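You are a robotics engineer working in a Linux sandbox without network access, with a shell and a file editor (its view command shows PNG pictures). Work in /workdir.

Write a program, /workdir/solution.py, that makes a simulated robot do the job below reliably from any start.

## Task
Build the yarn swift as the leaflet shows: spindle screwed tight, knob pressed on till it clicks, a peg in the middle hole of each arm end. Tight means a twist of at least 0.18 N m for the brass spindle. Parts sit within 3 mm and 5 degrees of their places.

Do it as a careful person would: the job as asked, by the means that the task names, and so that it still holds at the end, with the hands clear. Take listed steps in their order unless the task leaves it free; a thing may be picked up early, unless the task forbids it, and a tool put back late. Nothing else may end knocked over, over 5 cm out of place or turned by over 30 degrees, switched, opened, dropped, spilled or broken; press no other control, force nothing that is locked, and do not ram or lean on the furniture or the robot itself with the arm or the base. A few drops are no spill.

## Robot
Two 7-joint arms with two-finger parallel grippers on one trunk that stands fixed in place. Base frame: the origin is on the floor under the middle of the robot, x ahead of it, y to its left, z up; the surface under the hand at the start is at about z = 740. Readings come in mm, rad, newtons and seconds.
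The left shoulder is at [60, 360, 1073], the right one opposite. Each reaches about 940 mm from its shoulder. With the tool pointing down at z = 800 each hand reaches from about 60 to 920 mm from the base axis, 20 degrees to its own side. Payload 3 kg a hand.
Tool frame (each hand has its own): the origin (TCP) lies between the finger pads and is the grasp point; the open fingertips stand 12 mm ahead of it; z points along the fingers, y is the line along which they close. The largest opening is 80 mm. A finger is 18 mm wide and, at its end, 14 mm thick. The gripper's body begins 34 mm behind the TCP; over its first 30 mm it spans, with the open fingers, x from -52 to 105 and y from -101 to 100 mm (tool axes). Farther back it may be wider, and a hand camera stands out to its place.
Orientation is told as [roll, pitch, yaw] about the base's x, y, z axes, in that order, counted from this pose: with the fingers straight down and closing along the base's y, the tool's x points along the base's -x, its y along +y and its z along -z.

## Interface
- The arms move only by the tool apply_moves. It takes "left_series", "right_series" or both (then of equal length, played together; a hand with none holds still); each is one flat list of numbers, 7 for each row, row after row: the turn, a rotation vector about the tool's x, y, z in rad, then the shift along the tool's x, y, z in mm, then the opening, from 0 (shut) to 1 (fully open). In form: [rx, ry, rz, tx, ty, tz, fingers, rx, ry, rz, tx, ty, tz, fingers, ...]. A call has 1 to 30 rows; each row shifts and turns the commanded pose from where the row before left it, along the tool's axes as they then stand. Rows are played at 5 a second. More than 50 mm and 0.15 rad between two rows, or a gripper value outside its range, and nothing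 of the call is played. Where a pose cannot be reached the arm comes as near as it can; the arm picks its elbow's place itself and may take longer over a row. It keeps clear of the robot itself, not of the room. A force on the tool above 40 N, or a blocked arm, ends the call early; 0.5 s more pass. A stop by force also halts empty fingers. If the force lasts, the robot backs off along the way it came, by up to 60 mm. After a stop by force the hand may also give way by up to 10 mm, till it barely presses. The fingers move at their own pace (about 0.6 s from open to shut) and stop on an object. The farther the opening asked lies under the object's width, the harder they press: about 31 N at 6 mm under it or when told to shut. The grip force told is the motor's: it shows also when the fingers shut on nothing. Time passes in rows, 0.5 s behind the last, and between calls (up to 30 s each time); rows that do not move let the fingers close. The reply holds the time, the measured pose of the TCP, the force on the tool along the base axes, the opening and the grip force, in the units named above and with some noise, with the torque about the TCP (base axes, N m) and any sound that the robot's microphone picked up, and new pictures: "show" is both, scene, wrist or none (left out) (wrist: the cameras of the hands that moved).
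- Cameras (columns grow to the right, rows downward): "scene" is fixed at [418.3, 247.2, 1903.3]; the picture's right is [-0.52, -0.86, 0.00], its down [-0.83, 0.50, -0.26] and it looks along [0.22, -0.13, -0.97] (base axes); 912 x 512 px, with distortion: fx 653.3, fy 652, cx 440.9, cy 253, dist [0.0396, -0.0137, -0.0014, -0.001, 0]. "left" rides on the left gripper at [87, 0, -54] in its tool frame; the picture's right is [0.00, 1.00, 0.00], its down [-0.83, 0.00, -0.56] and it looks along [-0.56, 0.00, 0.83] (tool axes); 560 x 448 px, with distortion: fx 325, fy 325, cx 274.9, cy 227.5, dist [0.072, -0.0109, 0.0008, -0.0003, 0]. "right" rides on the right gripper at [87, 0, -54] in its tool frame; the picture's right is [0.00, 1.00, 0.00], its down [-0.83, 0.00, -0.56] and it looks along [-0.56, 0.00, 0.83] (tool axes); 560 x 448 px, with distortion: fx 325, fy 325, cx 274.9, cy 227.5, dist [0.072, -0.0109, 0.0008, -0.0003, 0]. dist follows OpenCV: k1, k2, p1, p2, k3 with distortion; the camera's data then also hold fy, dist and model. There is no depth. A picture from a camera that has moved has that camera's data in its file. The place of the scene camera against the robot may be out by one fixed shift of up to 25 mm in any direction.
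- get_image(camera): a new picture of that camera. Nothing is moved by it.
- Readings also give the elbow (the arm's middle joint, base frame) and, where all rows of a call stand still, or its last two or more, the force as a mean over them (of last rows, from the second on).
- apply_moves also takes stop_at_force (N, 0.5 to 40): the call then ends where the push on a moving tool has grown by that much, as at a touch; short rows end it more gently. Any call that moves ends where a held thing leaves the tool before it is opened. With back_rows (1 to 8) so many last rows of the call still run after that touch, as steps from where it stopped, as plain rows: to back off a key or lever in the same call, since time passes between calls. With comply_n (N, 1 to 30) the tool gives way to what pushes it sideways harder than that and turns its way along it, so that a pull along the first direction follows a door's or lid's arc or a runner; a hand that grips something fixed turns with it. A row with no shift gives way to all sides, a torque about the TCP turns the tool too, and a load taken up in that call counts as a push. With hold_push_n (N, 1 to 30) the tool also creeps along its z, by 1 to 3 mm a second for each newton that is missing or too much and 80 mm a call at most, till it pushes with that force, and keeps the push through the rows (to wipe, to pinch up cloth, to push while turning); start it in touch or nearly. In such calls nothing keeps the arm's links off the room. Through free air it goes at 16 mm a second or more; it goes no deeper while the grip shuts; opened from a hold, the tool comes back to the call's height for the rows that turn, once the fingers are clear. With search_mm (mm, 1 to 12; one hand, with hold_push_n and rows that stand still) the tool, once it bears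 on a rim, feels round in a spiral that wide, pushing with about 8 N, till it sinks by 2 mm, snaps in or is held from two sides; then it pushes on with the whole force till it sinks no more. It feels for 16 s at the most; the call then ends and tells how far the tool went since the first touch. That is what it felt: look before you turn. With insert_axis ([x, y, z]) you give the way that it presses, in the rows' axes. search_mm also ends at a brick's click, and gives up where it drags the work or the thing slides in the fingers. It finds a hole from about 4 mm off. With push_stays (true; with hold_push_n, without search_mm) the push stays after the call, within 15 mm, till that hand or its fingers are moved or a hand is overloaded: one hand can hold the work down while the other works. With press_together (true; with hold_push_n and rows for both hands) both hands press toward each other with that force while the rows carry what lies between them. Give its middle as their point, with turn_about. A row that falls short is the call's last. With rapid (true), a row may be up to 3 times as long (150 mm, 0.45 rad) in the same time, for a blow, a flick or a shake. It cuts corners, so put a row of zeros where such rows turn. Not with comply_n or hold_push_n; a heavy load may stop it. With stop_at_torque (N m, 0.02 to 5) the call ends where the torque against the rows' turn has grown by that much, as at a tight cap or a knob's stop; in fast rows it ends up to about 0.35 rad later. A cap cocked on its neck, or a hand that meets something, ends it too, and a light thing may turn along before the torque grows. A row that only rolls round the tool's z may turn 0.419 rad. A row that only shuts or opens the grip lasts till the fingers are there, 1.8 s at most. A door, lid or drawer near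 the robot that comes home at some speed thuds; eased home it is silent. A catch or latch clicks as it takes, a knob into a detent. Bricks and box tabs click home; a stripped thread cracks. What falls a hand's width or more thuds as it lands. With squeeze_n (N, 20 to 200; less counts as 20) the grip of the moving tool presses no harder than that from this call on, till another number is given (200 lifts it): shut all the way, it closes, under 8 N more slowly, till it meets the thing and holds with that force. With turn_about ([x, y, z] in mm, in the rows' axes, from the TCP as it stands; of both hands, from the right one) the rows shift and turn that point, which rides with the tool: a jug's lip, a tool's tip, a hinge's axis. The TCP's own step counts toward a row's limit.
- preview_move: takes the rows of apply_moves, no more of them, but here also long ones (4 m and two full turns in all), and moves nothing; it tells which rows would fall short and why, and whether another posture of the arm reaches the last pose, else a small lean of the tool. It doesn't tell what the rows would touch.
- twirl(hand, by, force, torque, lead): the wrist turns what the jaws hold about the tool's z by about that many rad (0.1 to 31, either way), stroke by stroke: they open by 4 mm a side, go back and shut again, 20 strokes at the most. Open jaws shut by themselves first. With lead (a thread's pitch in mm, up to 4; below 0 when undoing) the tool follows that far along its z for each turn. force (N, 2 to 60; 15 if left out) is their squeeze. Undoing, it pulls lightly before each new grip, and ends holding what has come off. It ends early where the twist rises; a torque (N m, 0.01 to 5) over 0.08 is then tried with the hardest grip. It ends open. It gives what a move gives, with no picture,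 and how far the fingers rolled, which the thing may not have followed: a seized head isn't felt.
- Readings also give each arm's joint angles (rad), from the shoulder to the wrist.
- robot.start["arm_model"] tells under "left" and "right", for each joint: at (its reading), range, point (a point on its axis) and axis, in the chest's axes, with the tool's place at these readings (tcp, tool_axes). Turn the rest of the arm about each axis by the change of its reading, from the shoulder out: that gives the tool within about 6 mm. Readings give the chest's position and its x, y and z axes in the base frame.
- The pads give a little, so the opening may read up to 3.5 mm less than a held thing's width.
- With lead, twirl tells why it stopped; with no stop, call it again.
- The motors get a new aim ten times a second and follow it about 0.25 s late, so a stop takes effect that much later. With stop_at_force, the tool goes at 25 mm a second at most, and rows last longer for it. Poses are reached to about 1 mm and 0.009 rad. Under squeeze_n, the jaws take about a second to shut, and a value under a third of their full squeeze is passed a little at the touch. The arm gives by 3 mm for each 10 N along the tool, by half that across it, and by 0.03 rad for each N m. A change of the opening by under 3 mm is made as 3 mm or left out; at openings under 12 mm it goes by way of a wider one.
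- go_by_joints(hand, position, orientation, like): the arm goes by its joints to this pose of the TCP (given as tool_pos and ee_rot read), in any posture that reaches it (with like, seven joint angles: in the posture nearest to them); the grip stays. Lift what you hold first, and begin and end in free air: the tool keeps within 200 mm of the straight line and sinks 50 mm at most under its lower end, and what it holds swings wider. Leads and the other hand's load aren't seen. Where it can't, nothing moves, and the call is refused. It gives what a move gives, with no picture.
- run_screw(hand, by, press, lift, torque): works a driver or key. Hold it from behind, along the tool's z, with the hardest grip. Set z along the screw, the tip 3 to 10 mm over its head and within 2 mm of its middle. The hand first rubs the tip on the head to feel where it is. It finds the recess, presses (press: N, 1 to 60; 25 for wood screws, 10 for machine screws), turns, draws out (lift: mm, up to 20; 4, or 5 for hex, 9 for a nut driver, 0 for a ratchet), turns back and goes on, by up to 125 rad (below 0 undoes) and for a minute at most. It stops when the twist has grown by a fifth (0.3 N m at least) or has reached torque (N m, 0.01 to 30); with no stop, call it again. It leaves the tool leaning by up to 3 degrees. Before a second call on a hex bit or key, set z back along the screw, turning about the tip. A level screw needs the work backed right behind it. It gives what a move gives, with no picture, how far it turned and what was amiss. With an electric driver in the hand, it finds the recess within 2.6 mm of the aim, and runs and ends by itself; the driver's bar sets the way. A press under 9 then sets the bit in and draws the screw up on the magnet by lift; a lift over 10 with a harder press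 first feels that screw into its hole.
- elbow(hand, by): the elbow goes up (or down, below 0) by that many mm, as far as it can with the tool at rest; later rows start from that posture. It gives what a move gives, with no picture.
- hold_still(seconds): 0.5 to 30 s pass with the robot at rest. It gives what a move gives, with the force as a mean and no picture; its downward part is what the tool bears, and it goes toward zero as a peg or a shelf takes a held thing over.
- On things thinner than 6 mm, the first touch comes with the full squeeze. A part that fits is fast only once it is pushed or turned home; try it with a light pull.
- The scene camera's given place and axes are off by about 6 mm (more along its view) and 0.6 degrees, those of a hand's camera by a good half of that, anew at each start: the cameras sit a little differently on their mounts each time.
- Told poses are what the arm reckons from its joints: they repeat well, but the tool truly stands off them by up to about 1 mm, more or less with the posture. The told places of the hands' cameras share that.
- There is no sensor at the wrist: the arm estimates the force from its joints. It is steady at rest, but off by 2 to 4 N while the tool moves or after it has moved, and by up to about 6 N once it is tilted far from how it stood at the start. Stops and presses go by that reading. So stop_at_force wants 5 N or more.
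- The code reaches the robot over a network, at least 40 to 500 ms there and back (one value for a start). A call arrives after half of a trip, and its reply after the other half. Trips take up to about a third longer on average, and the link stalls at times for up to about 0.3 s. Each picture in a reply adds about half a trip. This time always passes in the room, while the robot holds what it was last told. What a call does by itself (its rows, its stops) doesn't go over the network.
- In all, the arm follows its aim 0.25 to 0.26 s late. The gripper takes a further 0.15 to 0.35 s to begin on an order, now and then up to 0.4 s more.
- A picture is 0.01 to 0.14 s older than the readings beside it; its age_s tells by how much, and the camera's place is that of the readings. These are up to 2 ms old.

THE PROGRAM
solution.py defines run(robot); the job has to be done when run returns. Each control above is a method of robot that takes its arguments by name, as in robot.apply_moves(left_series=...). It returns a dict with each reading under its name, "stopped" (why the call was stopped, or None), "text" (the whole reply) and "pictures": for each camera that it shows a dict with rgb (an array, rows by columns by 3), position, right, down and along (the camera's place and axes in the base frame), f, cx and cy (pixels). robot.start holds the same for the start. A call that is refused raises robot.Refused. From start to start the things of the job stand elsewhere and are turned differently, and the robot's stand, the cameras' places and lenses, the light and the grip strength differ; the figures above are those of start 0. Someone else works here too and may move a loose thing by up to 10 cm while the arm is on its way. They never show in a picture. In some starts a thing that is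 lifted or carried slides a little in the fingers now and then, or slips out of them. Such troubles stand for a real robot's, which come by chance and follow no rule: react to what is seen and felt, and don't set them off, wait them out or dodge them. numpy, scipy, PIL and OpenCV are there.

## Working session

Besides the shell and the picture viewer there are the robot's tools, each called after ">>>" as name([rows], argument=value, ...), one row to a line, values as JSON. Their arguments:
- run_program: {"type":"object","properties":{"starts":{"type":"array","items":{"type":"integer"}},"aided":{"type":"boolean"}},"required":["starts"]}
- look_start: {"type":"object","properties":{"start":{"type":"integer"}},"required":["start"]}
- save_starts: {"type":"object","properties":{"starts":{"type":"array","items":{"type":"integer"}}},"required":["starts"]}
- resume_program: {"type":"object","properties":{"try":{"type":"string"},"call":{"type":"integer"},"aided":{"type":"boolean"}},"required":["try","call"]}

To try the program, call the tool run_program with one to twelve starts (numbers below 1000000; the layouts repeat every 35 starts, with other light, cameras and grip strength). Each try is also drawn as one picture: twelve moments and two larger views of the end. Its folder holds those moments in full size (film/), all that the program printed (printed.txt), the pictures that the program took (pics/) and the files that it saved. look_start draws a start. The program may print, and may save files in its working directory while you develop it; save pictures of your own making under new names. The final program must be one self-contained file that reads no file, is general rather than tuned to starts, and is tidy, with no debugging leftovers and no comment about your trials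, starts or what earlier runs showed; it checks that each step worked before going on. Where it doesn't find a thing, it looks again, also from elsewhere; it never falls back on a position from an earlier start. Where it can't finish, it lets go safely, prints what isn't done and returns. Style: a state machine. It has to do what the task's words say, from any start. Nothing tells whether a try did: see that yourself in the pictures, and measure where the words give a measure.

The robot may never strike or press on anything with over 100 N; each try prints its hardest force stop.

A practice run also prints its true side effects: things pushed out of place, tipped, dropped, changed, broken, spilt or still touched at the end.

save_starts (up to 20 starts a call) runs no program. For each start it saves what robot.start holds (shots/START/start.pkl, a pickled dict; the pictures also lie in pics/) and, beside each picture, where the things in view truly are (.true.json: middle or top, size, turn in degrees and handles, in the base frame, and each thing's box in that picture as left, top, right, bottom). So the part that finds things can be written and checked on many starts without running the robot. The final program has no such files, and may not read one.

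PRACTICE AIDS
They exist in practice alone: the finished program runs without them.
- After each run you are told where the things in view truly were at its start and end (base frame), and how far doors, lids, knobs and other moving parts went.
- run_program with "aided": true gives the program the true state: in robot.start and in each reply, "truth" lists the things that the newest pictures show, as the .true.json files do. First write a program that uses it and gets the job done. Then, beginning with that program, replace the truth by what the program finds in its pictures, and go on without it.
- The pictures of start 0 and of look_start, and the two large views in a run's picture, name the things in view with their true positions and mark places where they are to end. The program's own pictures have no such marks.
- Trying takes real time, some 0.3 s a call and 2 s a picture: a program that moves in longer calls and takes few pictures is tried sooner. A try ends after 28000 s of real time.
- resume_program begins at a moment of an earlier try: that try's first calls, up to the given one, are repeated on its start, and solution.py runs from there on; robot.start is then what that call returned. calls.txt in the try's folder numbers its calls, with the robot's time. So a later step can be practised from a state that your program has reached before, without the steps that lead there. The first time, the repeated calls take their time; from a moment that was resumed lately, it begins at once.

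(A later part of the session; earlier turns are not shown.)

```bash
cd /workdir; ls; cmp solution.py dev/plain_047.py && echo same; wc -l src/*.py; cat src/15_parts.py
```

```text
dev
mk
pics
runs
shots
solution.py
src
start0
survey
same
   108 src/00_head.py
   158 src/10_shapes.py
   126 src/15_parts.py
   332 src/20_vision.py
   164 src/25_finding.py
   102 src/30_reach.py
   171 src/35_plan.py
   163 src/40_arm.py
   274 src/50_scene.py
   215 src/60_work.py
   371 src/70_job.py
  2184 total

# ---------------------------------------------------------------- the parts

# A way to lie on the table: pose, size of the part that a top view shows, yaws worth a try.
Rest = namedtuple("Rest", "at length width height yaws")


class Grasp:
    """The tool's pose on a part; only a firm grasp may fit the part.

    A grasp of an overturned bar comes from so many quarter turns round the bar's length.
    """

    def __init__(self, tool, width, cost, firm, quarters=0):
        self.tool, self.width, self.cost, self.firm, self.quarters = tool, width, cost, firm, quarters


def spins(count):
    return np.array([about("z", 2 * PI * i / count) for i in range(count)])


class Bar(Shape):
    """A bar with a half-lap notch; its origin is the middle of its underside as it is fitted."""

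    def __init__(self, length, width, height, notch_up, stuff, holes):
        end, lap, half = length / 2, width / 2 + 0.6, height / 2
        sides = (-width / 2, width / 2)
        super().__init__(stuff, [box((-end, -lap), sides, (0, height), stuff), box((lap, end), sides, (0, height), stuff),
                                 box((-lap, lap), sides, (0, half) if notch_up else (half, height), stuff)])
        outline = [(-end, 0), (end, 0), (end, height), (lap, height), (lap, half), (-lap, half),
                   (-lap, height), (-end, height)]
        self.add_prism(outline if notch_up else [(-x, height - z) for x, z in outline], width, stuff)
        for x, radius in holes:
            self.add_mark((x, 0, half if notch_up and x == 0 else height), radius, 1, BORE, stuff)
        self.spins = spins(2)
        self.play = (0.4, 0.4, 0, 0, 0, 0.03)
        for quarters in (0, 1, 2, -1):
            across, up = (height, width) if quarters % 2 else (width, height)
            lying = shift(z=up / 2) @ about("x", quarters * PI / 2) @ shift(z=-half)
            self.rests.append(Rest(lying, length, across, up, 1))
            offsets = [*np.arange(lap + 13, end - 10, 18)] + [0] * (quarters == 0)
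            for offset, lean in itertools.product(offsets, np.radians((0, 12, -12, 24, -24, 36, -36))):
                tips = 12 * math.cos(lean) + 9.5 * abs(math.sin(lean))
                for x in {offset, -offset}:
                    tool = inverse(lying) @ tool_at((x, 0, tips + 2.5), 0, lean)
                    cost = abs(offset - lap - 13) / 10 + (x < 0) * 0.5 + 7 * abs(lean)
                    self.grasps.append(Grasp(tool, across, cost, offset < lap + 35 and not quarters, quarters))
        self.far_grasps = self.grasps


class Turned(Shape):
    """A body of revolution about z."""

    def __init__(self, stuff, *sections):
        super().__init__(stuff)
        for profile, own_stuff in sections:
            self.add_turned(profile, own_stuff)
        self.spins = spins(24)
        self.play = (0.4, 0.4, 0.3, 0.01, 0.01, 0)

    def add_grasps(self, z, width, cost, firm, leans, back=0.0):
        """Grasps across the axis at height z; each lean is from the axis, in degrees, with its cost."""
        for lean, extra in leans.items():
            for angle in {lean, -lean}:
                tool = tool_at((0, 0, z), 0, math.radians(angle)) @ shift(z=-back)
                self.grasps.append(Grasp(tool, width, cost + extra, firm))

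    def add_far_grasps(self, z, width, leans, back):
        """Grasps with the very fingertips, at finely spaced leans."""
        self.far_grasps += [Grasp(tool_at((0, 0, z), 0, math.radians(angle)) @ shift(z=-back), width, 5, False)
                            for lean in leans for angle in {lean, -lean}]


LYING = about("y", PI / 2)
END_FOR_END = shift(z=32) @ about("x", PI)

LOWER_FOOT = Bar(220, 40, 20, True, WALNUT, [])
LOWER_FOOT.add_mark((0, 0, 10), 8.1, 1, BRASS, WALNUT)
LOWER_FOOT.add_mark((0, 0, 10), 4, 1, BORE, BRASS)
UPPER_FOOT = Bar(220, 40, 20, False, WALNUT, [(0, 4.7)])
ARM_HOLES = [(0, 4.4)] + [(side * x, 5.3) for side in (1, -1) for x in (85, 110, 135)]
LOWER_ARM = Bar(310, 32, 18, True, BEECH, ARM_HOLES)
UPPER_ARM = Bar(310, 32, 18, False, BEECH, ARM_HOLES)

SPINDLE = Turned(BRASS, ([(3.8, -15.5), (3.8, 0)], STEEL),
                 ([(15.7, 0), (15.7, 4), (14, 4), (14, 28), (15.7, 28), (15.7, 32)], BRASS),
                 ([(4, 32), (4, 61.7), (3, 62.5)], STEEL))
SPINDLE.add_mark((0, 0, 61.7), 4, 1, STEEL, STEEL)
SPINDLE.play = (0.3, 0.3, 0.3, 0, 0, 0)
SPINDLE.rests = [Rest(shift(-16, 0, 15.7) @ LYING, 32, 31, 31, 8)]
SPINDLE.add_grasps(48, 7.8, 0, True, {0: 0, 15: 1, 30: 1, 45: 1, 60: 1, 75: 1}, back=3)
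SPINDLE.add_grasps(52, 7.8, 3, False, {45: 1, 60: 1, 90: 0, 105: 1, 120: 2}, back=6)
SPINDLE.add_grasps(16, 28, 0, False, {90: 0})
SPINDLE.add_grasps(16, 31.4, 2, False, {45: 2, 60: 1, 75: 0, 105: 0, 120: 1, 135: 2}, back=4)
SPINDLE.grasps += [Grasp(shift(z=16) @ about("x", side * PI / 2) @ shift(z=-back), 32, cost, False)
                   for side in (1, -1) for back, cost in ((18, 2), (21.5, 6))]
SPINDLE.far_grasps = SPINDLE.grasps[-4:]
SPINDLE.add_far_grasps(16, 31.4, range(50, 131, 5), back=6)
SPINDLE.add_far_grasps(55, 7.8, range(50, 91, 5), back=7)
SPINDLE.add_far_grasps(-12, 7.6, range(90, 131, 5), back=7)

KNOB = Turned(RED, ([(11.2, 0), (11.2, 9.4), (12.5, 9.4), (14.1, 20.8), (8.9, 28.5)], RED))
KNOB.rests = [Rest(np.eye(4), 26, 26, 28, 1), Rest(shift(-14, 0, 11.1) @ about("y", 1.43), 28, 26, 26, 8),
              Rest(shift(-12, 0, 23.3) @ about("y", 2.165), 28, 26, 30, 8), Rest(shift(z=28.5) @ about("y", PI), 26, 26, 28, 1)]
KNOB.add_grasps(17, 28, 0, True, {0: 0})
KNOB.add_grasps(18, 28, 0, True, {15: 2, 30: 5, 45: 8, 60: 9, 75: 10}, back=3)
KNOB.add_grasps(19, 28, 3, False, {45: 3, 90: 2, 105: 2, 120: 2, 135: 3, 150: 1, 165: 1}, back=7)
KNOB.add_far_grasps(19.5, 28, range(5, 180, 5), back=7)

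PEG = Turned(RED, ([(4.85, -16), (4.85, 0), (9, 0), (9, 19), (7, 30), (7, 64), (10, 78.5), (5.8, 84.3)], RED))
PEG.rests = [Rest(shift(-40, 0, 9) @ about("y", 1.557), 88, 17, 18, 2)]
PEG.add_grasps(57, 14, 0, True, {0: 0, 15: 2, 30: 4, 45: 6})
PEG.add_grasps(47, 14, 5, True, {60: 1, 75: 0, 90: 1}, back=8)

BLOCK = Shape(BEECH, [box((-100, 100), (-60, 60), (0, 24), BEECH)])
BLOCK.add_prism([(-100, 0), (100, 0), (100, 24), (-100, 24)], 120, BEECH)
BLOCK.add_mark((75, 35, 24), 5.75, 1, BORE, BEECH)
BLOCK.rests = [Rest(np.eye(4), 200, 120, 24, 2)]
SPINDLE_SLOT = shift(75, 35, 24)
PEG_SLOTS = [shift(x, y, 24) for x, y in ((-75, 35), (-40, -35), (-5, 35), (30, -35))]

LEAFLET_SIDE = [(0, 0), (200, 0), (140, 300)]
LEAFLET = Shape(PAPER, [Solid([(x, y, z) for x, z in LEAFLET_SIDE for y in (-210, 210)], PAPER)])
LEAFLET.add_prism(LEAFLET_SIDE, 420, PAPER)
LEAFLET.edges = LEAFLET.edges[LEAFLET.edges[:, 0] < LEAFLET.edges[:, 2] * 140 / 300 + 1]
YARN_BALL = Turned(YARN, ([(40, 0), (53, 20), (53, 60), (40, 82)], YARN))
```

```bash
cd /workdir; cat src/40_arm.py; cat dev/s291.py
```

```text
# ---------------------------------------------------------------- one arm

FULL_OPENING = 80.0
GIVE = 0.35  # mm that the arm yields for each newton


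class Arm:
    """One arm: its latest readings, its camera, the part that it holds, and its plain moves."""

    def __init__(self, robot, name):
        self.robot, self.name, self.camera = robot, name, Camera()
        model = robot.start["arm_model"][name]
        self.shoulder = np.add(model["point"][0], robot.start["chest position"])
        self.side = np.sign(self.shoulder[1])
        self.roll_range = np.sort(np.sign(np.dot(model["axis"][6], model["tool_axes"][2])) * np.array(model["range"][6]))
        self.load = self.in_hand = self.hold = None
        self.opening, self.clicks, self.blocked, self.astray = FULL_OPENING, 0, False, False
        self.read(robot.start)
        self.first_view, self.first_joints = self.view_in(robot.start), self.joints
        self.eye = inverse(self.tool) @ self.first_view.told

    def read(self, reply):
        turn = Rotation.from_euler("xyz", reply[self.name + "_ee_rot"]).as_rotvec()
        self.tool = pose(reply[self.name + "_tool_pos"], turn) @ DOWN
        self.width = reply[self.name + "_gripper_width"]
        self.force = np.array(reply[self.name + "_contact_force"])
        self.moment = np.array(reply[self.name + "_moment"])
        self.joints = np.array(reply[self.name + "_joint angles"])
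        self.clicks += bool(re.search("heard:.*(snap|click)", reply["text"]))
        if self.load:
            self.load.at = self.tool @ self.in_hand
        return reply["stopped"]

    def view_in(self, reply):
        return View(reply["pictures"][self.name], self.camera, fingers_at(self.tool, self.width))

    def picture(self):
        return self.view_in(self.robot.get_image(camera=self.name))

    def view_from(self, tool):
        return self.first_view.imagined(tool @ self.eye, self.hand_at(tool)[1:])

    def hand_at(self, tool):
        """The hand and its load, with the tool at a pose."""
        hand = gripper_at(tool, max(self.width, self.opening))
        return hand + [Thing("load", self.load.shape, tool @ self.in_hand)] if self.load else hand

    def sweep(self, start, end, stride=40.0):
        """Poses from start to end; the roll goes the way round that the last joint allows."""
        rolls = Posture(self, [start, end]).roll
        swing = unit(np.cross(start[:3, 2], end[:3, 2])) * math.acos(np.clip(start[:3, 2] @ end[:3, 2], -1, 1))
        line = end[:3, 3] - start[:3, 3]
        for count in itertools.count(int(np.linalg.norm(line) / stride) + 1):
            shares = np.arange(1, count + 1) / count
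            tools = np.array([shift(*start[:3, 3] + share * line) @ pose(turn=share * swing) @ shift(*-start[:3, 3]) @ start
                              for share in shares])
            lacking = np.interp(shares, (0, 1), rolls) - Posture(self, tools).roll
            tools = [tool @ about("z", angle) for tool, angle in zip(tools, lacking)]
            if count > 90 or max(apart(a, b)[1] for a, b in zip([start, *tools], tools)) < 0.13:
                return tools

    def play(self, tools, **options):
        """Takes the tool through the poses; returns why it was stopped, if it was."""
        steps = [inverse(a) @ b for a, b in zip([self.tool, *tools], tools)]
        rows = [[*turn_of(step), *step[:3, 3], self.opening / FULL_OPENING] for step in steps]
        for first in range(0, len(rows), 30):
            options[self.name + "_series"] = np.ravel(rows[first:first + 30]).tolist()
            stopped = self.read(self.robot.apply_moves(**options))
            if self.load and self.width < self.hold.grasp.width - 6:
                part, self.load = self.load, None
                part.lose()
                raise Trouble(f"the {part.name} slipped out of the fingers")
            if stopped:
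                return stopped
        return None

    def follow(self, tools):
        """A move through free air that has to arrive."""
        stopped = self.play([*tools, tools[-1]])
        self.blocked = bool(stopped) or apart(self.tool, tools[-1])[0] > 6
        if self.blocked:
            raise Trouble(f"the {self.name} hand did not get through: {stopped or 'out of reach'}")

    def move(self, goal):
        self.follow(self.sweep(self.tool, goal))

    def untwist(self):
        """Trades the upper arm's twist for a turn of the shoulder; the tool stays where it is."""
        self.read(self.robot.elbow(hand=self.name, by=200))
        angles = Rotation.from_matrix((self.tool @ inverse(DOWN))[:3, :3]).as_euler("xyz")
        for like in (self.joints * (1, 0, 0, 1, 1, 1, 1) + np.eye(7)[0] * self.joints[2], self.first_joints):
            with contextlib.suppress(self.robot.Refused):
                return self.read(self.robot.go_by_joints(hand=self.name, position=self.tool[:3, 3].tolist(),
                                                         orientation=angles.tolist(), like=like.tolist()))
        raise Trouble(f"the {self.name} arm stays twisted")

    def settle(self, goal, tip):
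        """Small moves until the point of the tool that belongs at tip is there."""
        point = carry(inverse(goal), tip)
        for _ in range(3):
            miss, askew = tip - carry(self.tool, point), apart(self.tool, goal)[1] > 0.01
            if np.linalg.norm(miss[:2]) < 0.3 and not askew:
                break
            self.move(goal if askew else shift(*miss) @ self.tool)

    def feel(self, goal, force, stride=5.0):
        """A slow move that ends at a touch; returns whether it did."""
        return bool(self.play(self.sweep(self.tool, goal, stride), stop_at_force=force))

    def rise_to(self, goal):
        """Feels its way straight up to the height of a pose."""
        self.feel(shift(z=max(goal[2, 3] - self.tool[2, 3], 0)) @ self.tool, 12)

    def press(self, force, rows, **options):
        """Presses straight down, however the tool leans."""
        self.play([self.tool] * rows, hold_push_n=force, insert_axis=(-self.tool[2, :3]).tolist(), **options)

    def push_along(self, step, force):
        """Shifts the tool while it presses straight down."""
        self.play(self.sweep(self.tool, shift(*step) @ self.tool, 6), hold_push_n=force, insert_axis=(-self.tool[2, :3]).tolist())

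    def ease_off(self):
        """Takes back what the arm has given under its push."""
        if self.force[2] > 6:
            self.play([shift(z=GIVE * self.force[2]) @ self.tool])

    def roll(self, angle, stride, lead=0.0, **options):
        """Turns about the tool's z and advances by lead for each rad."""
        angles = np.linspace(0, angle, math.ceil(abs(angle) / stride - 1e-6) + 1)[1:]
        if self.play([self.tool @ pose((0, 0, lead * a), (0, 0, a)) for a in angles], **options):
            raise Trouble(f"the {self.name} hand was stopped in its turn")

    def reach_for(self, part, tool, opening):
        """Brings the fingers from hovering down around a part."""
        self.opening = min(opening, FULL_OPENING)
        self.follow([raised(tool)] * 3)
        if self.feel(tool, 10):
            raise Trouble(f"the fingers met something on their way to the {part.name}")

    def grip(self, part, width):
        self.set_opening(0)
        if not width - 5 < self.width < width + 3.5:
            raise Trouble(f"the fingers missed the {part.name}")

    def set_opening(self, opening, **options):
        self.opening = min(opening, FULL_OPENING)
        self.play([self.tool], **options)

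    def take(self, part, hold, astray=False):
        self.load, self.in_hand, self.hold, self.astray = part, inverse(self.tool) @ part.at, hold, astray
        part.on, part.held, part.doubted = None, True, None

    def withdraw(self, gap):
        """Lets go and takes the hand up."""
        start = self.tool
        if self.load:
            self.load.held, self.load = False, None
        self.set_opening(self.width + 2 * gap)
        self.feel(raised(start, 30), 15)
        self.opening = FULL_OPENING
        self.play([*self.sweep(self.tool, raised(start)), raised(start)])
from c6 import *
import types
start=pickle.load(open('/workdir/shots/0/start.pkl','rb')); arms=[Arm(types.SimpleNamespace(start=start),h) for h in HANDS]
D=pickle.load(open('/tmp/s291.pkl','rb')); sc=Scene()
sc.table.z,sc.table.inset,sc.table.left,sc.table.right=D['table']
for t,at in zip(alls(sc),D['things']): t.at=at
sc.lower_foot.at=flat(620,80,sc.table.z,0.7); sc.upper_foot.at=sc.lower_foot.at@about('z',PI/2); sc.upper_foot.on=sc.lower_foot
ob=Obstacles(sc.known(sc.spindle),sc.table); arm=arms[1]; sp=sc.spindle
if __name__=='__main__':
    for g in SPINDLE.far_grasps:
        T=sp.at@SPINDLE.spins@g.tool; ok=(T[:,2,2]<.05)&(abs(T[:,2,1])<.14)
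        for t in T[ok]:
            p=Posture(arm,t); q=Posture(arm,raised(t))
            if p.stretch[0]<735 and p.roll_left[0]>0.2: print(g.width,g.tool[:3,3].round(),'lean %.0f'%np.degrees(math.acos(-t[2,2])),'stretch %.0f %.0f bend %.2f %.2f roll %.2f'%(p.stretch[0],q.stretch[0],p.bend[0],q.bend[0],p.roll_left[0]),'body %.1f'%ob.clearance([Thing('g',GRIPPER,t)]),ob.clear_of_arm(arm,t),'low %.1f'%(lowest(fingers_at(t,g.width+10))-sc.table.z))
```

```bash
cd /workdir; cat src/30_reach.py src/35_plan.py
```

```text
# ---------------------------------------------------------------- reach and clearance

UPPER_ARM_LENGTH, FOREARM_LENGTH, FOREARM_KINK = 326.6, 392.8, 0.212
WRIST_BEHIND, WRIST_ASIDE = 207.0, 88.0
# Balls that enclose the wrist, with a margin: offsets along the forearm and along the hinge, and radius.
WRIST_BALLS = np.array([(0, 0, 66), (0, 70, 66), (-90, 85, 50), (-150, 10, 66)])


class Posture:
    """How an arm with its elbow up stands for each of a stack of tool poses."""

    def __init__(self, arm, tools):
        tools = np.asarray(tools).reshape(-1, 4, 4)
        fingers = tools[:, :3, 2]
        flange = tools[:, :3, 3] - WRIST_BEHIND * fingers
        self.wrist = flange
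        for _ in range(3):
            line = self.wrist - arm.shoulder
            self.stretch = np.linalg.norm(line, axis=1)
            opposite = (FOREARM_LENGTH ** 2 + self.stretch ** 2 - UPPER_ARM_LENGTH ** 2) / (2 * FOREARM_LENGTH * self.stretch)
            dip = (np.arccos(np.clip(opposite, -1, 1)) + FOREARM_KINK - np.arcsin(line[:, 2] / self.stretch))[:, None]
            outward = unit(line * (1, 1, 0))
            self.forearm = np.cos(dip) * outward - np.sin(dip) * UP
            aside = unit((self.forearm * fingers).sum(1, keepdims=True) * fingers - self.forearm)
            self.wrist = flange + WRIST_ASIDE * aside
        self.hinge = np.cross(fingers, aside)
        self.bend = (fingers * (-np.sin(dip) * outward - np.cos(dip) * UP)).sum(1)
        roll = -np.arctan2((aside * tools[:, :3, 1]).sum(1), (aside * tools[:, :3, 0]).sum(1))
        middle = arm.roll_range.mean()
        self.roll = middle + wrap(roll - middle)
        self.roll_left = np.ptp(arm.roll_range) / 2 - abs(self.roll - middle)

    def possible(self):
        """Whether work can be done there, with some reach to spare for corrections."""
        return (self.stretch < 717.5) & (self.stretch > 250) & (self.bend > 0.08) & (self.roll_left > 0.2)

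    def passable(self):
        return (self.stretch < 721) & (self.stretch > 240) & (self.bend > 0.01) & (self.roll_left > 0.06)

    def strain(self):
        return (np.interp(self.stretch, (685, 705, 717), (0, 1, 5)) + np.clip(0.7 - self.roll_left, 0, None) * 3
                + np.clip(0.35 - self.bend, 0, None) * 5)


GRIPPER = Shape(PLASTIC, [box((-25, 25), (-104, 104), (-140, -31), PLASTIC),
                          box((-55, -20), (-19, 19), (-79, -41), PLASTIC),
                          box((20, 116), (-19, 19), (-84, -44), PLASTIC),
                          Solid(np.r_[52 * circle(12) - 100 * UP, 52 * circle(12) - 295 * UP], PLASTIC)])


class Obstacles:
    """Points on everything that a hand, and what it holds, has to keep clear of."""

    def __init__(self, things, table):
        self.points = np.vstack([np.zeros((0, 3))] + [carry(thing.at, thing.shape.skin) for thing in things])
        self.table = table

    def clearance(self, things, within=12.0, floating=()):
        """The least gap from the things to the obstacles, the walls and the table."""
        least = within
        for thing in things:
            corners = carry(thing.at, thing.shape.corners)
            low, high = corners.min(0), corners.max(0)
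            least = min(least, low[1] - self.table.right + 5, self.table.left - high[1] + 5)
            if thing not in floating:
                least = min(least, low[2] - self.table.z)
            near = self.points[((self.points > low - within) & (self.points < high + within)).all(1)]
            if len(near) and least > -2:
                least = min(least, thing.shape.gap_to(carry(inverse(thing.at), near), within).min())
        return least

    def clear_of_arm(self, arm, tool):
        """Whether the wrist keeps well away from all this, and from where the other hand waits."""
        posture, radii = Posture(arm, tool), WRIST_BALLS[:, 2]
        middles = posture.wrist + WRIST_BALLS[:, :2] @ np.r_[posture.forearm, posture.hinge]
        tall = self.points[self.points[:, 2] > (middles[:, 2] - radii).min()]
        gaps = (middles[:, 2] - self.table.z, middles[:, 1] - self.table.right + 15, self.table.left + 15 - middles[:, 1],
                *np.linalg.norm(tall[:, None] - middles, axis=2))
        own = np.r_[middles, carry(tool, np.outer((0, -120, -260), UP))][:, :2]
        other = self.table.parking(-arm.side)[:2, 3]
        return (gaps > radii).all() and -arm.side * tool[1, 3] < 220 and np.linalg.norm(own - other, axis=1).min() > 215

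    def room(self, arm, tool, width):
        """The widest gap beside each pad that a hand has at a grasp (0: none), and a cost of crowding."""
        body = self.clearance([Thing("gripper", GRIPPER, tool)])
        if body > 1 and self.clear_of_arm(arm, tool):
            for gap, margin, cost in ((10, 5, 0), (6, 3, 0.7), (3.5, 1.5, 2.5), (2, 0.7, 6)):
                fingers = fingers_at(tool, width + 2 * gap)
                if lowest(fingers) < self.table.z + 1.5:
                    break
                if self.clearance(fingers, margin + 1, fingers) > margin:
                    return gap, cost + (12 - body) / 3
        return 0, np.inf


def gripper_at(tool, opening):
    return [Thing("gripper", GRIPPER, tool), *fingers_at(tool, opening)]


def lowest(things):
    return min(carry(thing.at, thing.shape.corners)[:, 2].min() for thing in things)

# ---------------------------------------------------------------- planning grasps

# One way for an arm to have a part in its fingers: the poses of tool and part, and the room beside each pad.
Hold = namedtuple("Hold", "cost arm grasp tool at gap")
STAGING_COST = 7.0


def holds(keys, shape, at, obstacles, askew=(0.0,)):
    """The best hold on a shape at a pose for each pair of arm and grasp that has one.

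    Fingers that come askew by an angle turn the part into line as they shut.
    """
    found = {}
    skews = np.array([about("z", angle) for angle in askew])
    skew = np.repeat(np.abs(askew), len(shape.spins))
    for arm in dict.fromkeys(arm for arm, _ in keys):
        grasps = [grasp for owner, grasp in keys if owner is arm]
        square = at @ shape.spins @ np.array([grasp.tool for grasp in grasps])[:, None]
        tools = np.tile(square, (1, len(askew), 1, 1))
        tools[..., :3, :3] = np.repeat(skews, len(shape.spins), 0)[:, :3, :3] @ tools[..., :3, :3]
        posture, cant = Posture(arm, tools), abs(tools[..., 2, 1])
        usable = (posture.possible() & Posture(arm, raised(tools)).possible()).reshape(cant.shape)
        usable &= (tools[..., 2, 2] < 0.05) & (cant < (0.75 if isinstance(shape, Bar) else 0.3))
        strain = (posture.strain() + 0.25 * abs(posture.roll)).reshape(cant.shape) + 1 + tools[..., 2, 2] + 10 * (cant + skew)
        for g, grasp in enumerate(grasps):
            best = None
            for i in sorted(np.flatnonzero(usable[g]), key=strain[g].__getitem__):
                cost = grasp.cost + strain[g, i]
                if best and best.cost <= cost:
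                    break
                gap, crowding = obstacles.room(arm, tools[g, i], grasp.width + 35 * skew[i])
                if gap and (not best or cost + crowding < best.cost):
                    spun = at @ shape.spins[i % len(shape.spins)]
                    best = Hold(cost + crowding, arm, grasp, tools[g, i], spun, gap + 17.5 * skew[i])
            if best:
                found[arm, grasp] = best
    return found


def best_pair(first, second):
    """The cheapest two holds, one from each place, with the same arm and grasp."""
    pairs = [(hold.cost + second[key].cost - hold.grasp.cost, hold, second[key])
             for key, hold in first.items() if key in second]
    return min(pairs, key=lambda pair: pair[0], default=(np.inf, None, None))


def open_spots(arms, obstacles, reach, count):
    """Bare spots on the table that the arms reach easily, the roomiest first and well spread."""
    spots = PLAN[::8, ::8].reshape(-1, 3) + obstacles.table.z * UP
    distances = np.array([np.linalg.norm((spots - arm.shoulder)[:, :2], axis=1) for arm in arms])
    keep = (distances.min(0) < 720) & (obstacles.table.inset_at(spots) > 60)
    spots, distances = spots[keep], distances[:, keep]
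    room = np.minimum(cKDTree(obstacles.points[:, :2]).query(spots[:, :2])[0], obstacles.table.inset_at(spots))
    merit = np.minimum(room, reach + 60) - 0.15 * np.clip(distances - 680, 0, 200).sum(0)
    chosen = []
    for spot in spots[np.argsort(-merit)]:
        if len(chosen) < count and all(np.linalg.norm(spot - other) > 60 for other in chosen):
            chosen.append(spot)
    return chosen


def stages(arms, shape, obstacles):
    """Poses on the table at which a part may be put down to be gripped anew."""
    for spot in open_spots(arms, obstacles, np.linalg.norm(shape.corners, axis=1).max(), 14):
        for rest in shape.rests[:1 if isinstance(shape, Bar) else 2]:
            turns = 1 if isinstance(shape, Turned) and tilt_of(rest.at) < 0.1 else 8
            for yaw in np.arange(turns) * (PI if isinstance(shape, Bar) else 2 * PI) / turns:
                part = Thing("staged", shape, flat(*spot, yaw) @ rest.at)
                on_table = obstacles.table.inset_at(carry(part.at, shape.corners)).min() > 20
                if on_table and obstacles.clearance([part], floating=[part]) > 10:
                    yield part.at


def plan_carry(arms, thing, goal, obstacles, reserved, held=None, regrip=False):
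    """The first carry on a part's way to its goal: hold at the start, hold at the end, end pose.

    For a regrip, or where no grasp serves at both places, the part goes by way of stages on the
    table, which keep clear of what is reserved as well.  A part in a hand starts from that hold.
    The carry of an overturned bar has no end, for the bar has to change hands first.
    """
    shape = thing.shape
    keys = list(itertools.product(arms, shape.grasps))
    at_start = {(held.arm, held.grasp): held} if held else holds(keys, shape, thing.at, obstacles)
    if not at_start:
        at_start = holds(list(itertools.product(arms, shape.far_grasps)), shape, thing.at, obstacles, np.arange(-4, 5) / 10)
    at_goal = holds([key for key in keys if key[1].firm], shape, goal, obstacles)
    if not at_start or not at_goal:
        return None
    if all(grasp.quarters for _, grasp in at_start):
        return min(at_start.values(), key=lambda hold: hold.cost), None, None
    cost, pick, place = best_pair(at_start, at_goal)
    best = cost + 100 * regrip, pick, place, goal
    floor = min(hold.cost for hold in at_start.values()) + min(hold.cost for hold in at_goal.values()) + STAGING_COST
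    halfway = []
    for stage in stages(arms, shape, reserved):
        if best[0] < floor + 2 + len(halfway) / 15:
            break
        at_stage = holds([*at_start | at_goal], shape, stage, obstacles)
        cost, pick, place = best_pair(at_start, at_stage)
        halfway.append((cost, pick, place, stage))
        cost += best_pair(at_stage, at_goal)[0] + STAGING_COST
        if cost < best[0]:
            best = cost, pick, place, stage
    if not np.isfinite(best[0]):
        changed = [way for way in halfway if abs(way[3][2, 2] - thing.at[2, 2]) > 0.5 and way[1]]
        best = min(changed or halfway, key=lambda way: way[0], default=best)
    return best[1:] if np.isfinite(best[0]) else None


def plan_meeting(giver, taker, others, table):
    """Where one hand can pass an overturned bar on by a face nearer its top: its pose, the other's hold."""
    shape, quarters = giver.load.shape, giver.hold.grasp.quarters
    keys = [(taker, grasp) for grasp in shape.grasps if abs(grasp.quarters) < abs(quarters)]
    obstacles, ways = Obstacles(others, table), []
    for x, height, swivel, yaw in itertools.product((560, 630, 700), (120, 170, 220), (0, 0.3, -0.3), (0, PI)):
        at = flat(x, 0, table.z + height, swivel) @ about("x", -giver.side * PI / 4) @ about("z", yaw) @ shape.rests[quarters].at
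        tool = at @ inverse(giver.in_hand)
        posture, hand = Posture(giver, tool), giver.hand_at(tool)
        if posture.possible()[0] and obstacles.clearance(hand, 26) > 25 and obstacles.clear_of_arm(giver, tool):
            for hold in holds(keys, shape, at, Obstacles(others + hand[:3], table)).values():
                ways.append((hold.cost + posture.strain()[0] + height / 50 + 5 * abs(swivel), tool, hold))
    if not ways:
        raise Trouble(f"the hands cannot meet to turn the {giver.load.name} over")
    return min(ways, key=lambda way: way[0])[1:]


def plan_drag(arms, part, obstacles):
    """How shut fingertips can slide a part nearer and into the open: arm, tool pose on top of it, shift."""
    pieces = [carry(part.at, solid.corners) for solid in part.shape.solids]
    tops = np.array([(*corners.mean(0)[:2], corners[:, 2].max()) for corners in pieces])
    ways = []
    for arm, top, lean in itertools.product(arms, tops[tops[:, 2] > tops[:, 2].max() - 1], np.arange(0, 1.1, 0.15)):
        tool = tool_at((0, 0, 0), math.atan2(*(top - arm.shoulder)[1::-1]), -lean)
        tool = shift(*top - carry(tool, (-9.5 * (lean > 0), 0, 12))) @ tool
        for step in 65 * circle(12):
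            path = [shift(*share * step) @ tool for share in (0, 0.5, 1)]
            if Posture(arm, [raised(tool), *path]).possible().all() and all(obstacles.room(arm, there, 0)[0] for there in path):
                moved = [Thing("moved", part.shape, shift(*share * step) @ part.at) for share in (0.3, 0.6, 1)]
                room = sum(obstacles.clearance([thing], 15, moved) for thing in moved)
                distance = np.linalg.norm((top + step - arm.shoulder)[:2])
                if obstacles.table.inset_at(moved[-1].at[:3, 3]) > 50:
                    ways.append((max(distance, 700) / 10 - room / 5 + 2 * lean, arm, tool, step))
    if not ways:
        raise Trouble(f"no hand gets at the {part.name}")
    return min(ways, key=lambda way: way[0])[1:]


def choose_site(arms, foot, others, table, former):
    """The pose of the lower foot at which the swift has the most room and both arms reach it."""
    points = np.vstack([carry(thing.at, thing.shape.skin) for thing in others])
    low = cKDTree(points[:, :2])
    tall = cKDTree(points[points[:, 2] > table.z + 45][:, :2])
    here = [(*foot.at[:2, 3], yaw_of(foot.at))]
    sites = np.array(here + list(itertools.product(range(440, 760, 15), range(-300, 300, 15), np.arange(12) * PI / 12)))
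    middles = sites[:, :2]
    spokes = sites[:, 2, None] + np.arange(4) * PI / 2
    spokes = np.stack([np.cos(spokes), np.sin(spokes)], -1)
    feet = middles[:, None, None] + spokes[:, :, None] * np.array([0, 30, 60, 85, 100])[:, None]
    holes = middles[:, None] + 110 * spokes
    room = low.query(feet, distance_upper_bound=120)[0].min((1, 2)) - 23
    reach = [np.linalg.norm(middles - arm.shoulder[:2], axis=1) for arm in arms]
    peg_reach = np.linalg.norm(holes - arms[-1].shoulder[:2], axis=2).max(1)
    cost = (np.clip(50 - room, 0, None) / 10 + (room < 8) * 100
            + np.interp(tall.query(middles)[0], (0, 165, 190, 290), (100, 20, 6.7, 0))
            + np.clip(80 - table.inset_at(holes).min(1), 0, None) / 10 + (table.inset_at(holes).min(1) < 12) * 100
            + sum(np.clip(distance - 710, 0, None) for distance in reach) / 15
            + np.clip(peg_reach - 750, 0, None) / 10)
    cost[0] -= 2 if former is None else 6
    x, y, yaw = sites[cost.argmin()]
    return flat(x, y, table.z, yaw)
```

```bash
cd /workdir; cat src/60_work.py; ls runs | tail -5; ls runs/*048* | head -30
```

```text
# ---------------------------------------------------------------- looking, picking and placing

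TAPS = ((0, 0), (2.4, 0), (-2.4, 0), (0, 1.7), (0, -1.7))  # along the pads, and across them
LIFT = 60.0


class Worker:
    """Looks, picks and places with one hand at a time; the other waits out of the way."""

    def __init__(self, robot):
        self.arms = [Arm(robot, name) for name in HANDS]
        self.scene, self.set_downs = Scene(), Counter()

    def astray(self, arm):
        """Whether a held part should be put down for not showing where it belongs; three times will do."""
        return arm.astray and self.set_downs[arm.load] < 3

    def obstacles(self, *without):
        return Obstacles(self.scene.known(*without), self.scene.table)

    def parked(self, arm):
        return apart(arm.tool, self.scene.table.parking(arm.side))[0] < 30

    def park(self, arm):
        """Takes an arm out of the way, by feel if need be, and there undoes any twist of its upper arm."""
        goal = self.scene.table.parking(arm.side)
        if not self.parked(arm):
            try:
                way = self.route(arm, goal)
            except Trouble:
                arm.rise_to(goal)
                arm.feel(goal, 12)
            else:
                arm.follow(way)
        if abs(arm.joints[2]) > 0.6:
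            arm.untwist()

    def route(self, arm, goal):
        """The lowest clear way up, across and down; an empty hand stays above all loose things."""
        obstacles = self.obstacles()
        floor = self.scene.table.z + (45 if arm.load else 125)
        heights = np.arange(min(arm.tool[2, 3], goal[2, 3]), floor + 300, 20)
        for margin, height in itertools.product((18, 8, 3), heights):
            start, end = (shift(z=max(height - tool[2, 3], 0)) @ tool for tool in (arm.tool, goal))
            across = [start, *arm.sweep(start, end, 25)]
            hands = [arm.hand_at(tool) for tool in across]
            if (min(map(lowest, hands)) > floor
                    and Posture(arm, across).passable().all()
                    and all(obstacles.clearance(hand, margin + 1) > margin and obstacles.clear_of_arm(arm, tool)
                            for hand, tool in zip(hands, across))):
                corners = [arm.tool, start, end, goal]
                return [tool for a, b in zip(corners, corners[1:]) if sum(apart(a, b)) > 0.01 for tool in arm.sweep(a, b)]
        raise Trouble(f"the {arm.name} hand has no clear way")

    def travel(self, arm, goal):
        for other in self.arms:
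            if other is not arm or abs(arm.joints[2]) > 1.5:
                self.park(other)
        distance, angle = apart(arm.tool, goal)
        try:
            way = arm.sweep(arm.tool, goal) if distance < 10 and angle < 0.15 else self.route(arm, goal)
        except Trouble:
            self.park(arm)
            way = self.route(arm, goal)
        arm.follow(way)

    def aimed(self, arm, point, yaw, pitch, distance):
        """The tool pose from which the hand's camera has a point in the middle of its picture."""
        tool = tool_at((0, 0, 0), yaw, pitch)
        return shift(*point - carry(tool @ arm.eye, (0, 0, distance))) @ tool

    def look(self, arm):
        view = arm.picture()
        if arm.load:
            self.scene.track_load(arm, view)
            view.hand = arm.hand_at(arm.tool)[1:]
        return view

    def scan(self):
        """Pictures of the whole table from high up, with each camera from several sides."""
        views, z = [], self.scene.table.z
        for arm in self.arms:
            arm.opening = FULL_OPENING
            arm.move(shift(z=max(z + 260 - arm.tool[2, 3], 0)) @ arm.tool)
            arm.move(tool_at((400, 1.05 * arm.shoulder[1], z + 320)))
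        for arm in self.arms:
            side, rest = arm.side, arm.tool
            middle = np.array([700, 50 + 250 * side, z])
            tools = [tool_at((610, y * side, z + 340), 0, 0.35) for y in (370, 50)]
            tools += [self.aimed(arm, middle, yaw * side, pitch, 320) for yaw, pitch in ((-1.3, 0.25), (0, -0.1), (1.2, 0.25))]
            for tool in tools:
                arm.move(tool)
                views.append(self.look(arm))
            arm.move(rest)
        return views

    def study(self, point, radius, count, earlier=()):
        """Pictures from the free viewpoints that add the most to what is seen around a point."""
        arms = [arm for arm in self.arms if arm.load] or self.arms
        obstacles, floor = self.obstacles(), self.scene.table.z + 128
        targets = point + radius * np.r_[circle(12), 0.6 * circle(8), 0.2 * circle(3)]
        screens = [thing for thing in self.scene.known() if np.linalg.norm(thing.at[:3, 3] - point) > 35]
        choices = []
        for arm, yaw, pitch, far in itertools.product(arms, np.arange(12) * PI / 6, (0, 0.25, 0.5), (0, 60, 130)):
            for aside in (-100, 100) if arm.load else (0,):
                tool = self.aimed(arm, point, yaw, pitch, 210 + 0.6 * radius + far) @ shift(y=aside)
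                posture, hand = Posture(arm, tool), arm.hand_at(tool)
                if (posture.possible()[0] and lowest(hand) > floor and obstacles.clearance(hand, 26) > 25
                        and obstacles.clear_of_arm(arm, tool)):
                    view = arm.view_from(tool)
                    cost = posture.strain()[0] + far / 80 - 2 * pitch + self.parked(arm)
                    choices.append((cost, arm, tool, view.at[:3, 3], view.sees(targets, screens)))
        views = list(earlier)
        while choices and len(views) < len(earlier) + count:
            worth = 6 / len(targets) / (1 + sum(view.sees(targets, screens) for view in views))
            eyes = np.array([point] + [view.at[:3, 3] for view in views])
            choices.sort(key=lambda choice: choice[0] - np.sum(worth * choice[4])
                         + np.clip(150 - np.linalg.norm(eyes - choice[3], axis=1), 0, None).sum() / 30)
            _, arm, tool, _, _ = choices.pop(0)
            self.travel(arm, tool)
            views.append(self.look(arm))
        return views[len(earlier):]

    def pick(self, part, hold):
        """Takes a part up; returns False, untouched, where it no longer lies as planned."""
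        arm, scene = hold.arm, self.scene
        part.at = hold.at
        self.travel(arm, raised(hold.tool))
        view = self.look(arm)
        if not scene.track(part, [view]) and part.doubt():
            part.lose()
            raise Trouble(f"the {part.name} is not where it was")
        if part is scene.spindle and tilt_of(part.at) > 1 and scene.pin_in_doubt:
            scene.orient_spindle([view])
        tool = part.at @ inverse(hold.at) @ hold.tool
        distance, angle = apart(hold.tool, tool)
        if distance > 4 or angle > 0.1 or Posture(arm, tool).stretch[0] > 719:
            return False
        arm.reach_for(part, tool, hold.grasp.width + 2 * hold.gap)
        arm.grip(part, hold.grasp.width)
        part.at = tool @ inverse(hold.grasp.tool)
        arm.take(part, hold)
        arm.feel(shift(z=25) @ arm.tool, 25)
        arm.move(shift(z=LIFT) @ tool)
        self.look(arm)
        return True

    def sight(self, arm, tool, target, point):
        """The shift of a tool pose that best shows a point of a target past the held part."""
        obstacles, others = self.obstacles(), self.scene.known()
        ahead = unit((tool @ arm.eye)[:3, 2] * (1, 1, 0))
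        choices = []
        for back, aside, up in itertools.product((-30, 0, 30, 60, 90), (-40, 0, 40), (10, 40, 70)):
            there = shift(*aside * np.cross(UP, ahead) - back * ahead + up * UP) @ tool
            hand = arm.hand_at(there)
            if Posture(arm, there).possible()[0] and obstacles.clearance(hand, 11) > 10 and obstacles.clear_of_arm(arm, there):
                edges = Edges(arm.view_from(there), target, others)
                choices.append((vagueness([edges], point) + math.hypot(back, aside, up) / 1500, there))
        return min(choices, key=lambda choice: choice[0], default=(0, raised(tool)))[1]

    def line_up(self, arm, spin, height):
        """Brings the held part to a height above its seat; returns the tool's pose at the seat."""
        scene, part = self.scene, arm.load

        def seated():
            return scene.seats(part)[0][0] @ spin @ inverse(arm.in_hand)

        seat, taker = scene.seats(part)[0]
        self.travel(arm, self.sight(arm, shift(z=height) @ seated(), taker, seat[:3, 3]))
        if not scene.track(taker, [self.look(arm)]) and taker.doubt():
            raise Trouble(f"the {taker.name} is not where it was")
        arm.move(shift(z=arm.tool[2, 3] - seated()[2, 3]) @ seated())
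        if arm.feel(shift(z=height) @ seated(), 12):
            raise Trouble(f"the {part.name} met something on its way down")
        self.look(arm)
        if self.astray(arm):
            raise Trouble(f"the {part.name} has shifted in the fingers")
        tip = carry(shift(z=height) @ scene.seats(part)[0][0], (0, 0, part.shape.corners[:, 2].min()))
        arm.settle(shift(z=height) @ seated(), tip)
        return seated()

    def lower(self, arm, tool, play, beyond=4.0):
        """Lowers the held part till it bears, feeling for the way in if that is more than play too high.

        The spindle would swing in the fingers if it were dragged, so it taps around instead.
        """
        tapping = arm.load.shape is SPINDLE
        across = tool[:3, 1]
        arm.feel(shift(z=-beyond) @ tool, 8, 2.0)
        for x, y in TAPS if tapping else TAPS[:1]:
            if arm.tool[2, 3] > tool[2, 3] + play:
                if tapping:
                    arm.move(shift(*x * np.cross(across, UP) + y * across + (arm.tool[2, 3] - tool[2, 3] + 2) * UP) @ tool)
                else:
                    arm.press(10, 3, search_mm=3)
                arm.feel(shift(z=tool[2, 3] - beyond - arm.tool[2, 3]) @ arm.tool, 9, 2.0)
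        return arm.tool[2, 3] - tool[2, 3]

    def widest_swing(self, point, width, obstacles):
        """The arm that can roll the farthest with its fingers down around a point: arm, first pose, angle."""
        swings = []
        for arm in self.arms:
            middle = tool_at(point) @ about("z", -Posture(arm, tool_at(point)).roll[0])
            tools = [middle @ about("z", roll) for roll in np.arange(arm.roll_range[0] + 0.3, arm.roll_range[1] - 0.3, 0.2)]
            posture = Posture(arm, [*tools, *raised(tools)])
            clear = posture.possible().reshape(2, -1).all(0) & [obstacles.room(arm, tool, width)[0] >= 6 for tool in tools]
            for usable, run in itertools.groupby(zip(clear, tools), key=lambda pair: pair[0]):
                run = [tool for _, tool in run]
                if usable and len(run) > 3:
                    swings.append((len(run) - posture.stretch[0] / 50, arm, run[0], 0.2 * (len(run) - 1)))
        if not swings:
            raise Trouble("no hand has room to turn the spindle")
        return max(swings, key=lambda swing: swing[0])[1:]
048_start288
048_start289
048_start290
048_start291
048_start292
runs/048_start281:
calls.txt
film
film.png
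pics
printed.txt
solution.py

runs/048_start282:
calls.txt
film
film.png
pics
printed.txt
solution.py

runs/048_start283:
calls.txt
film
film.png
pics
printed.txt
solution.py

runs/048_start284:
calls.txt
film
film.png
pics
printed.txt
```

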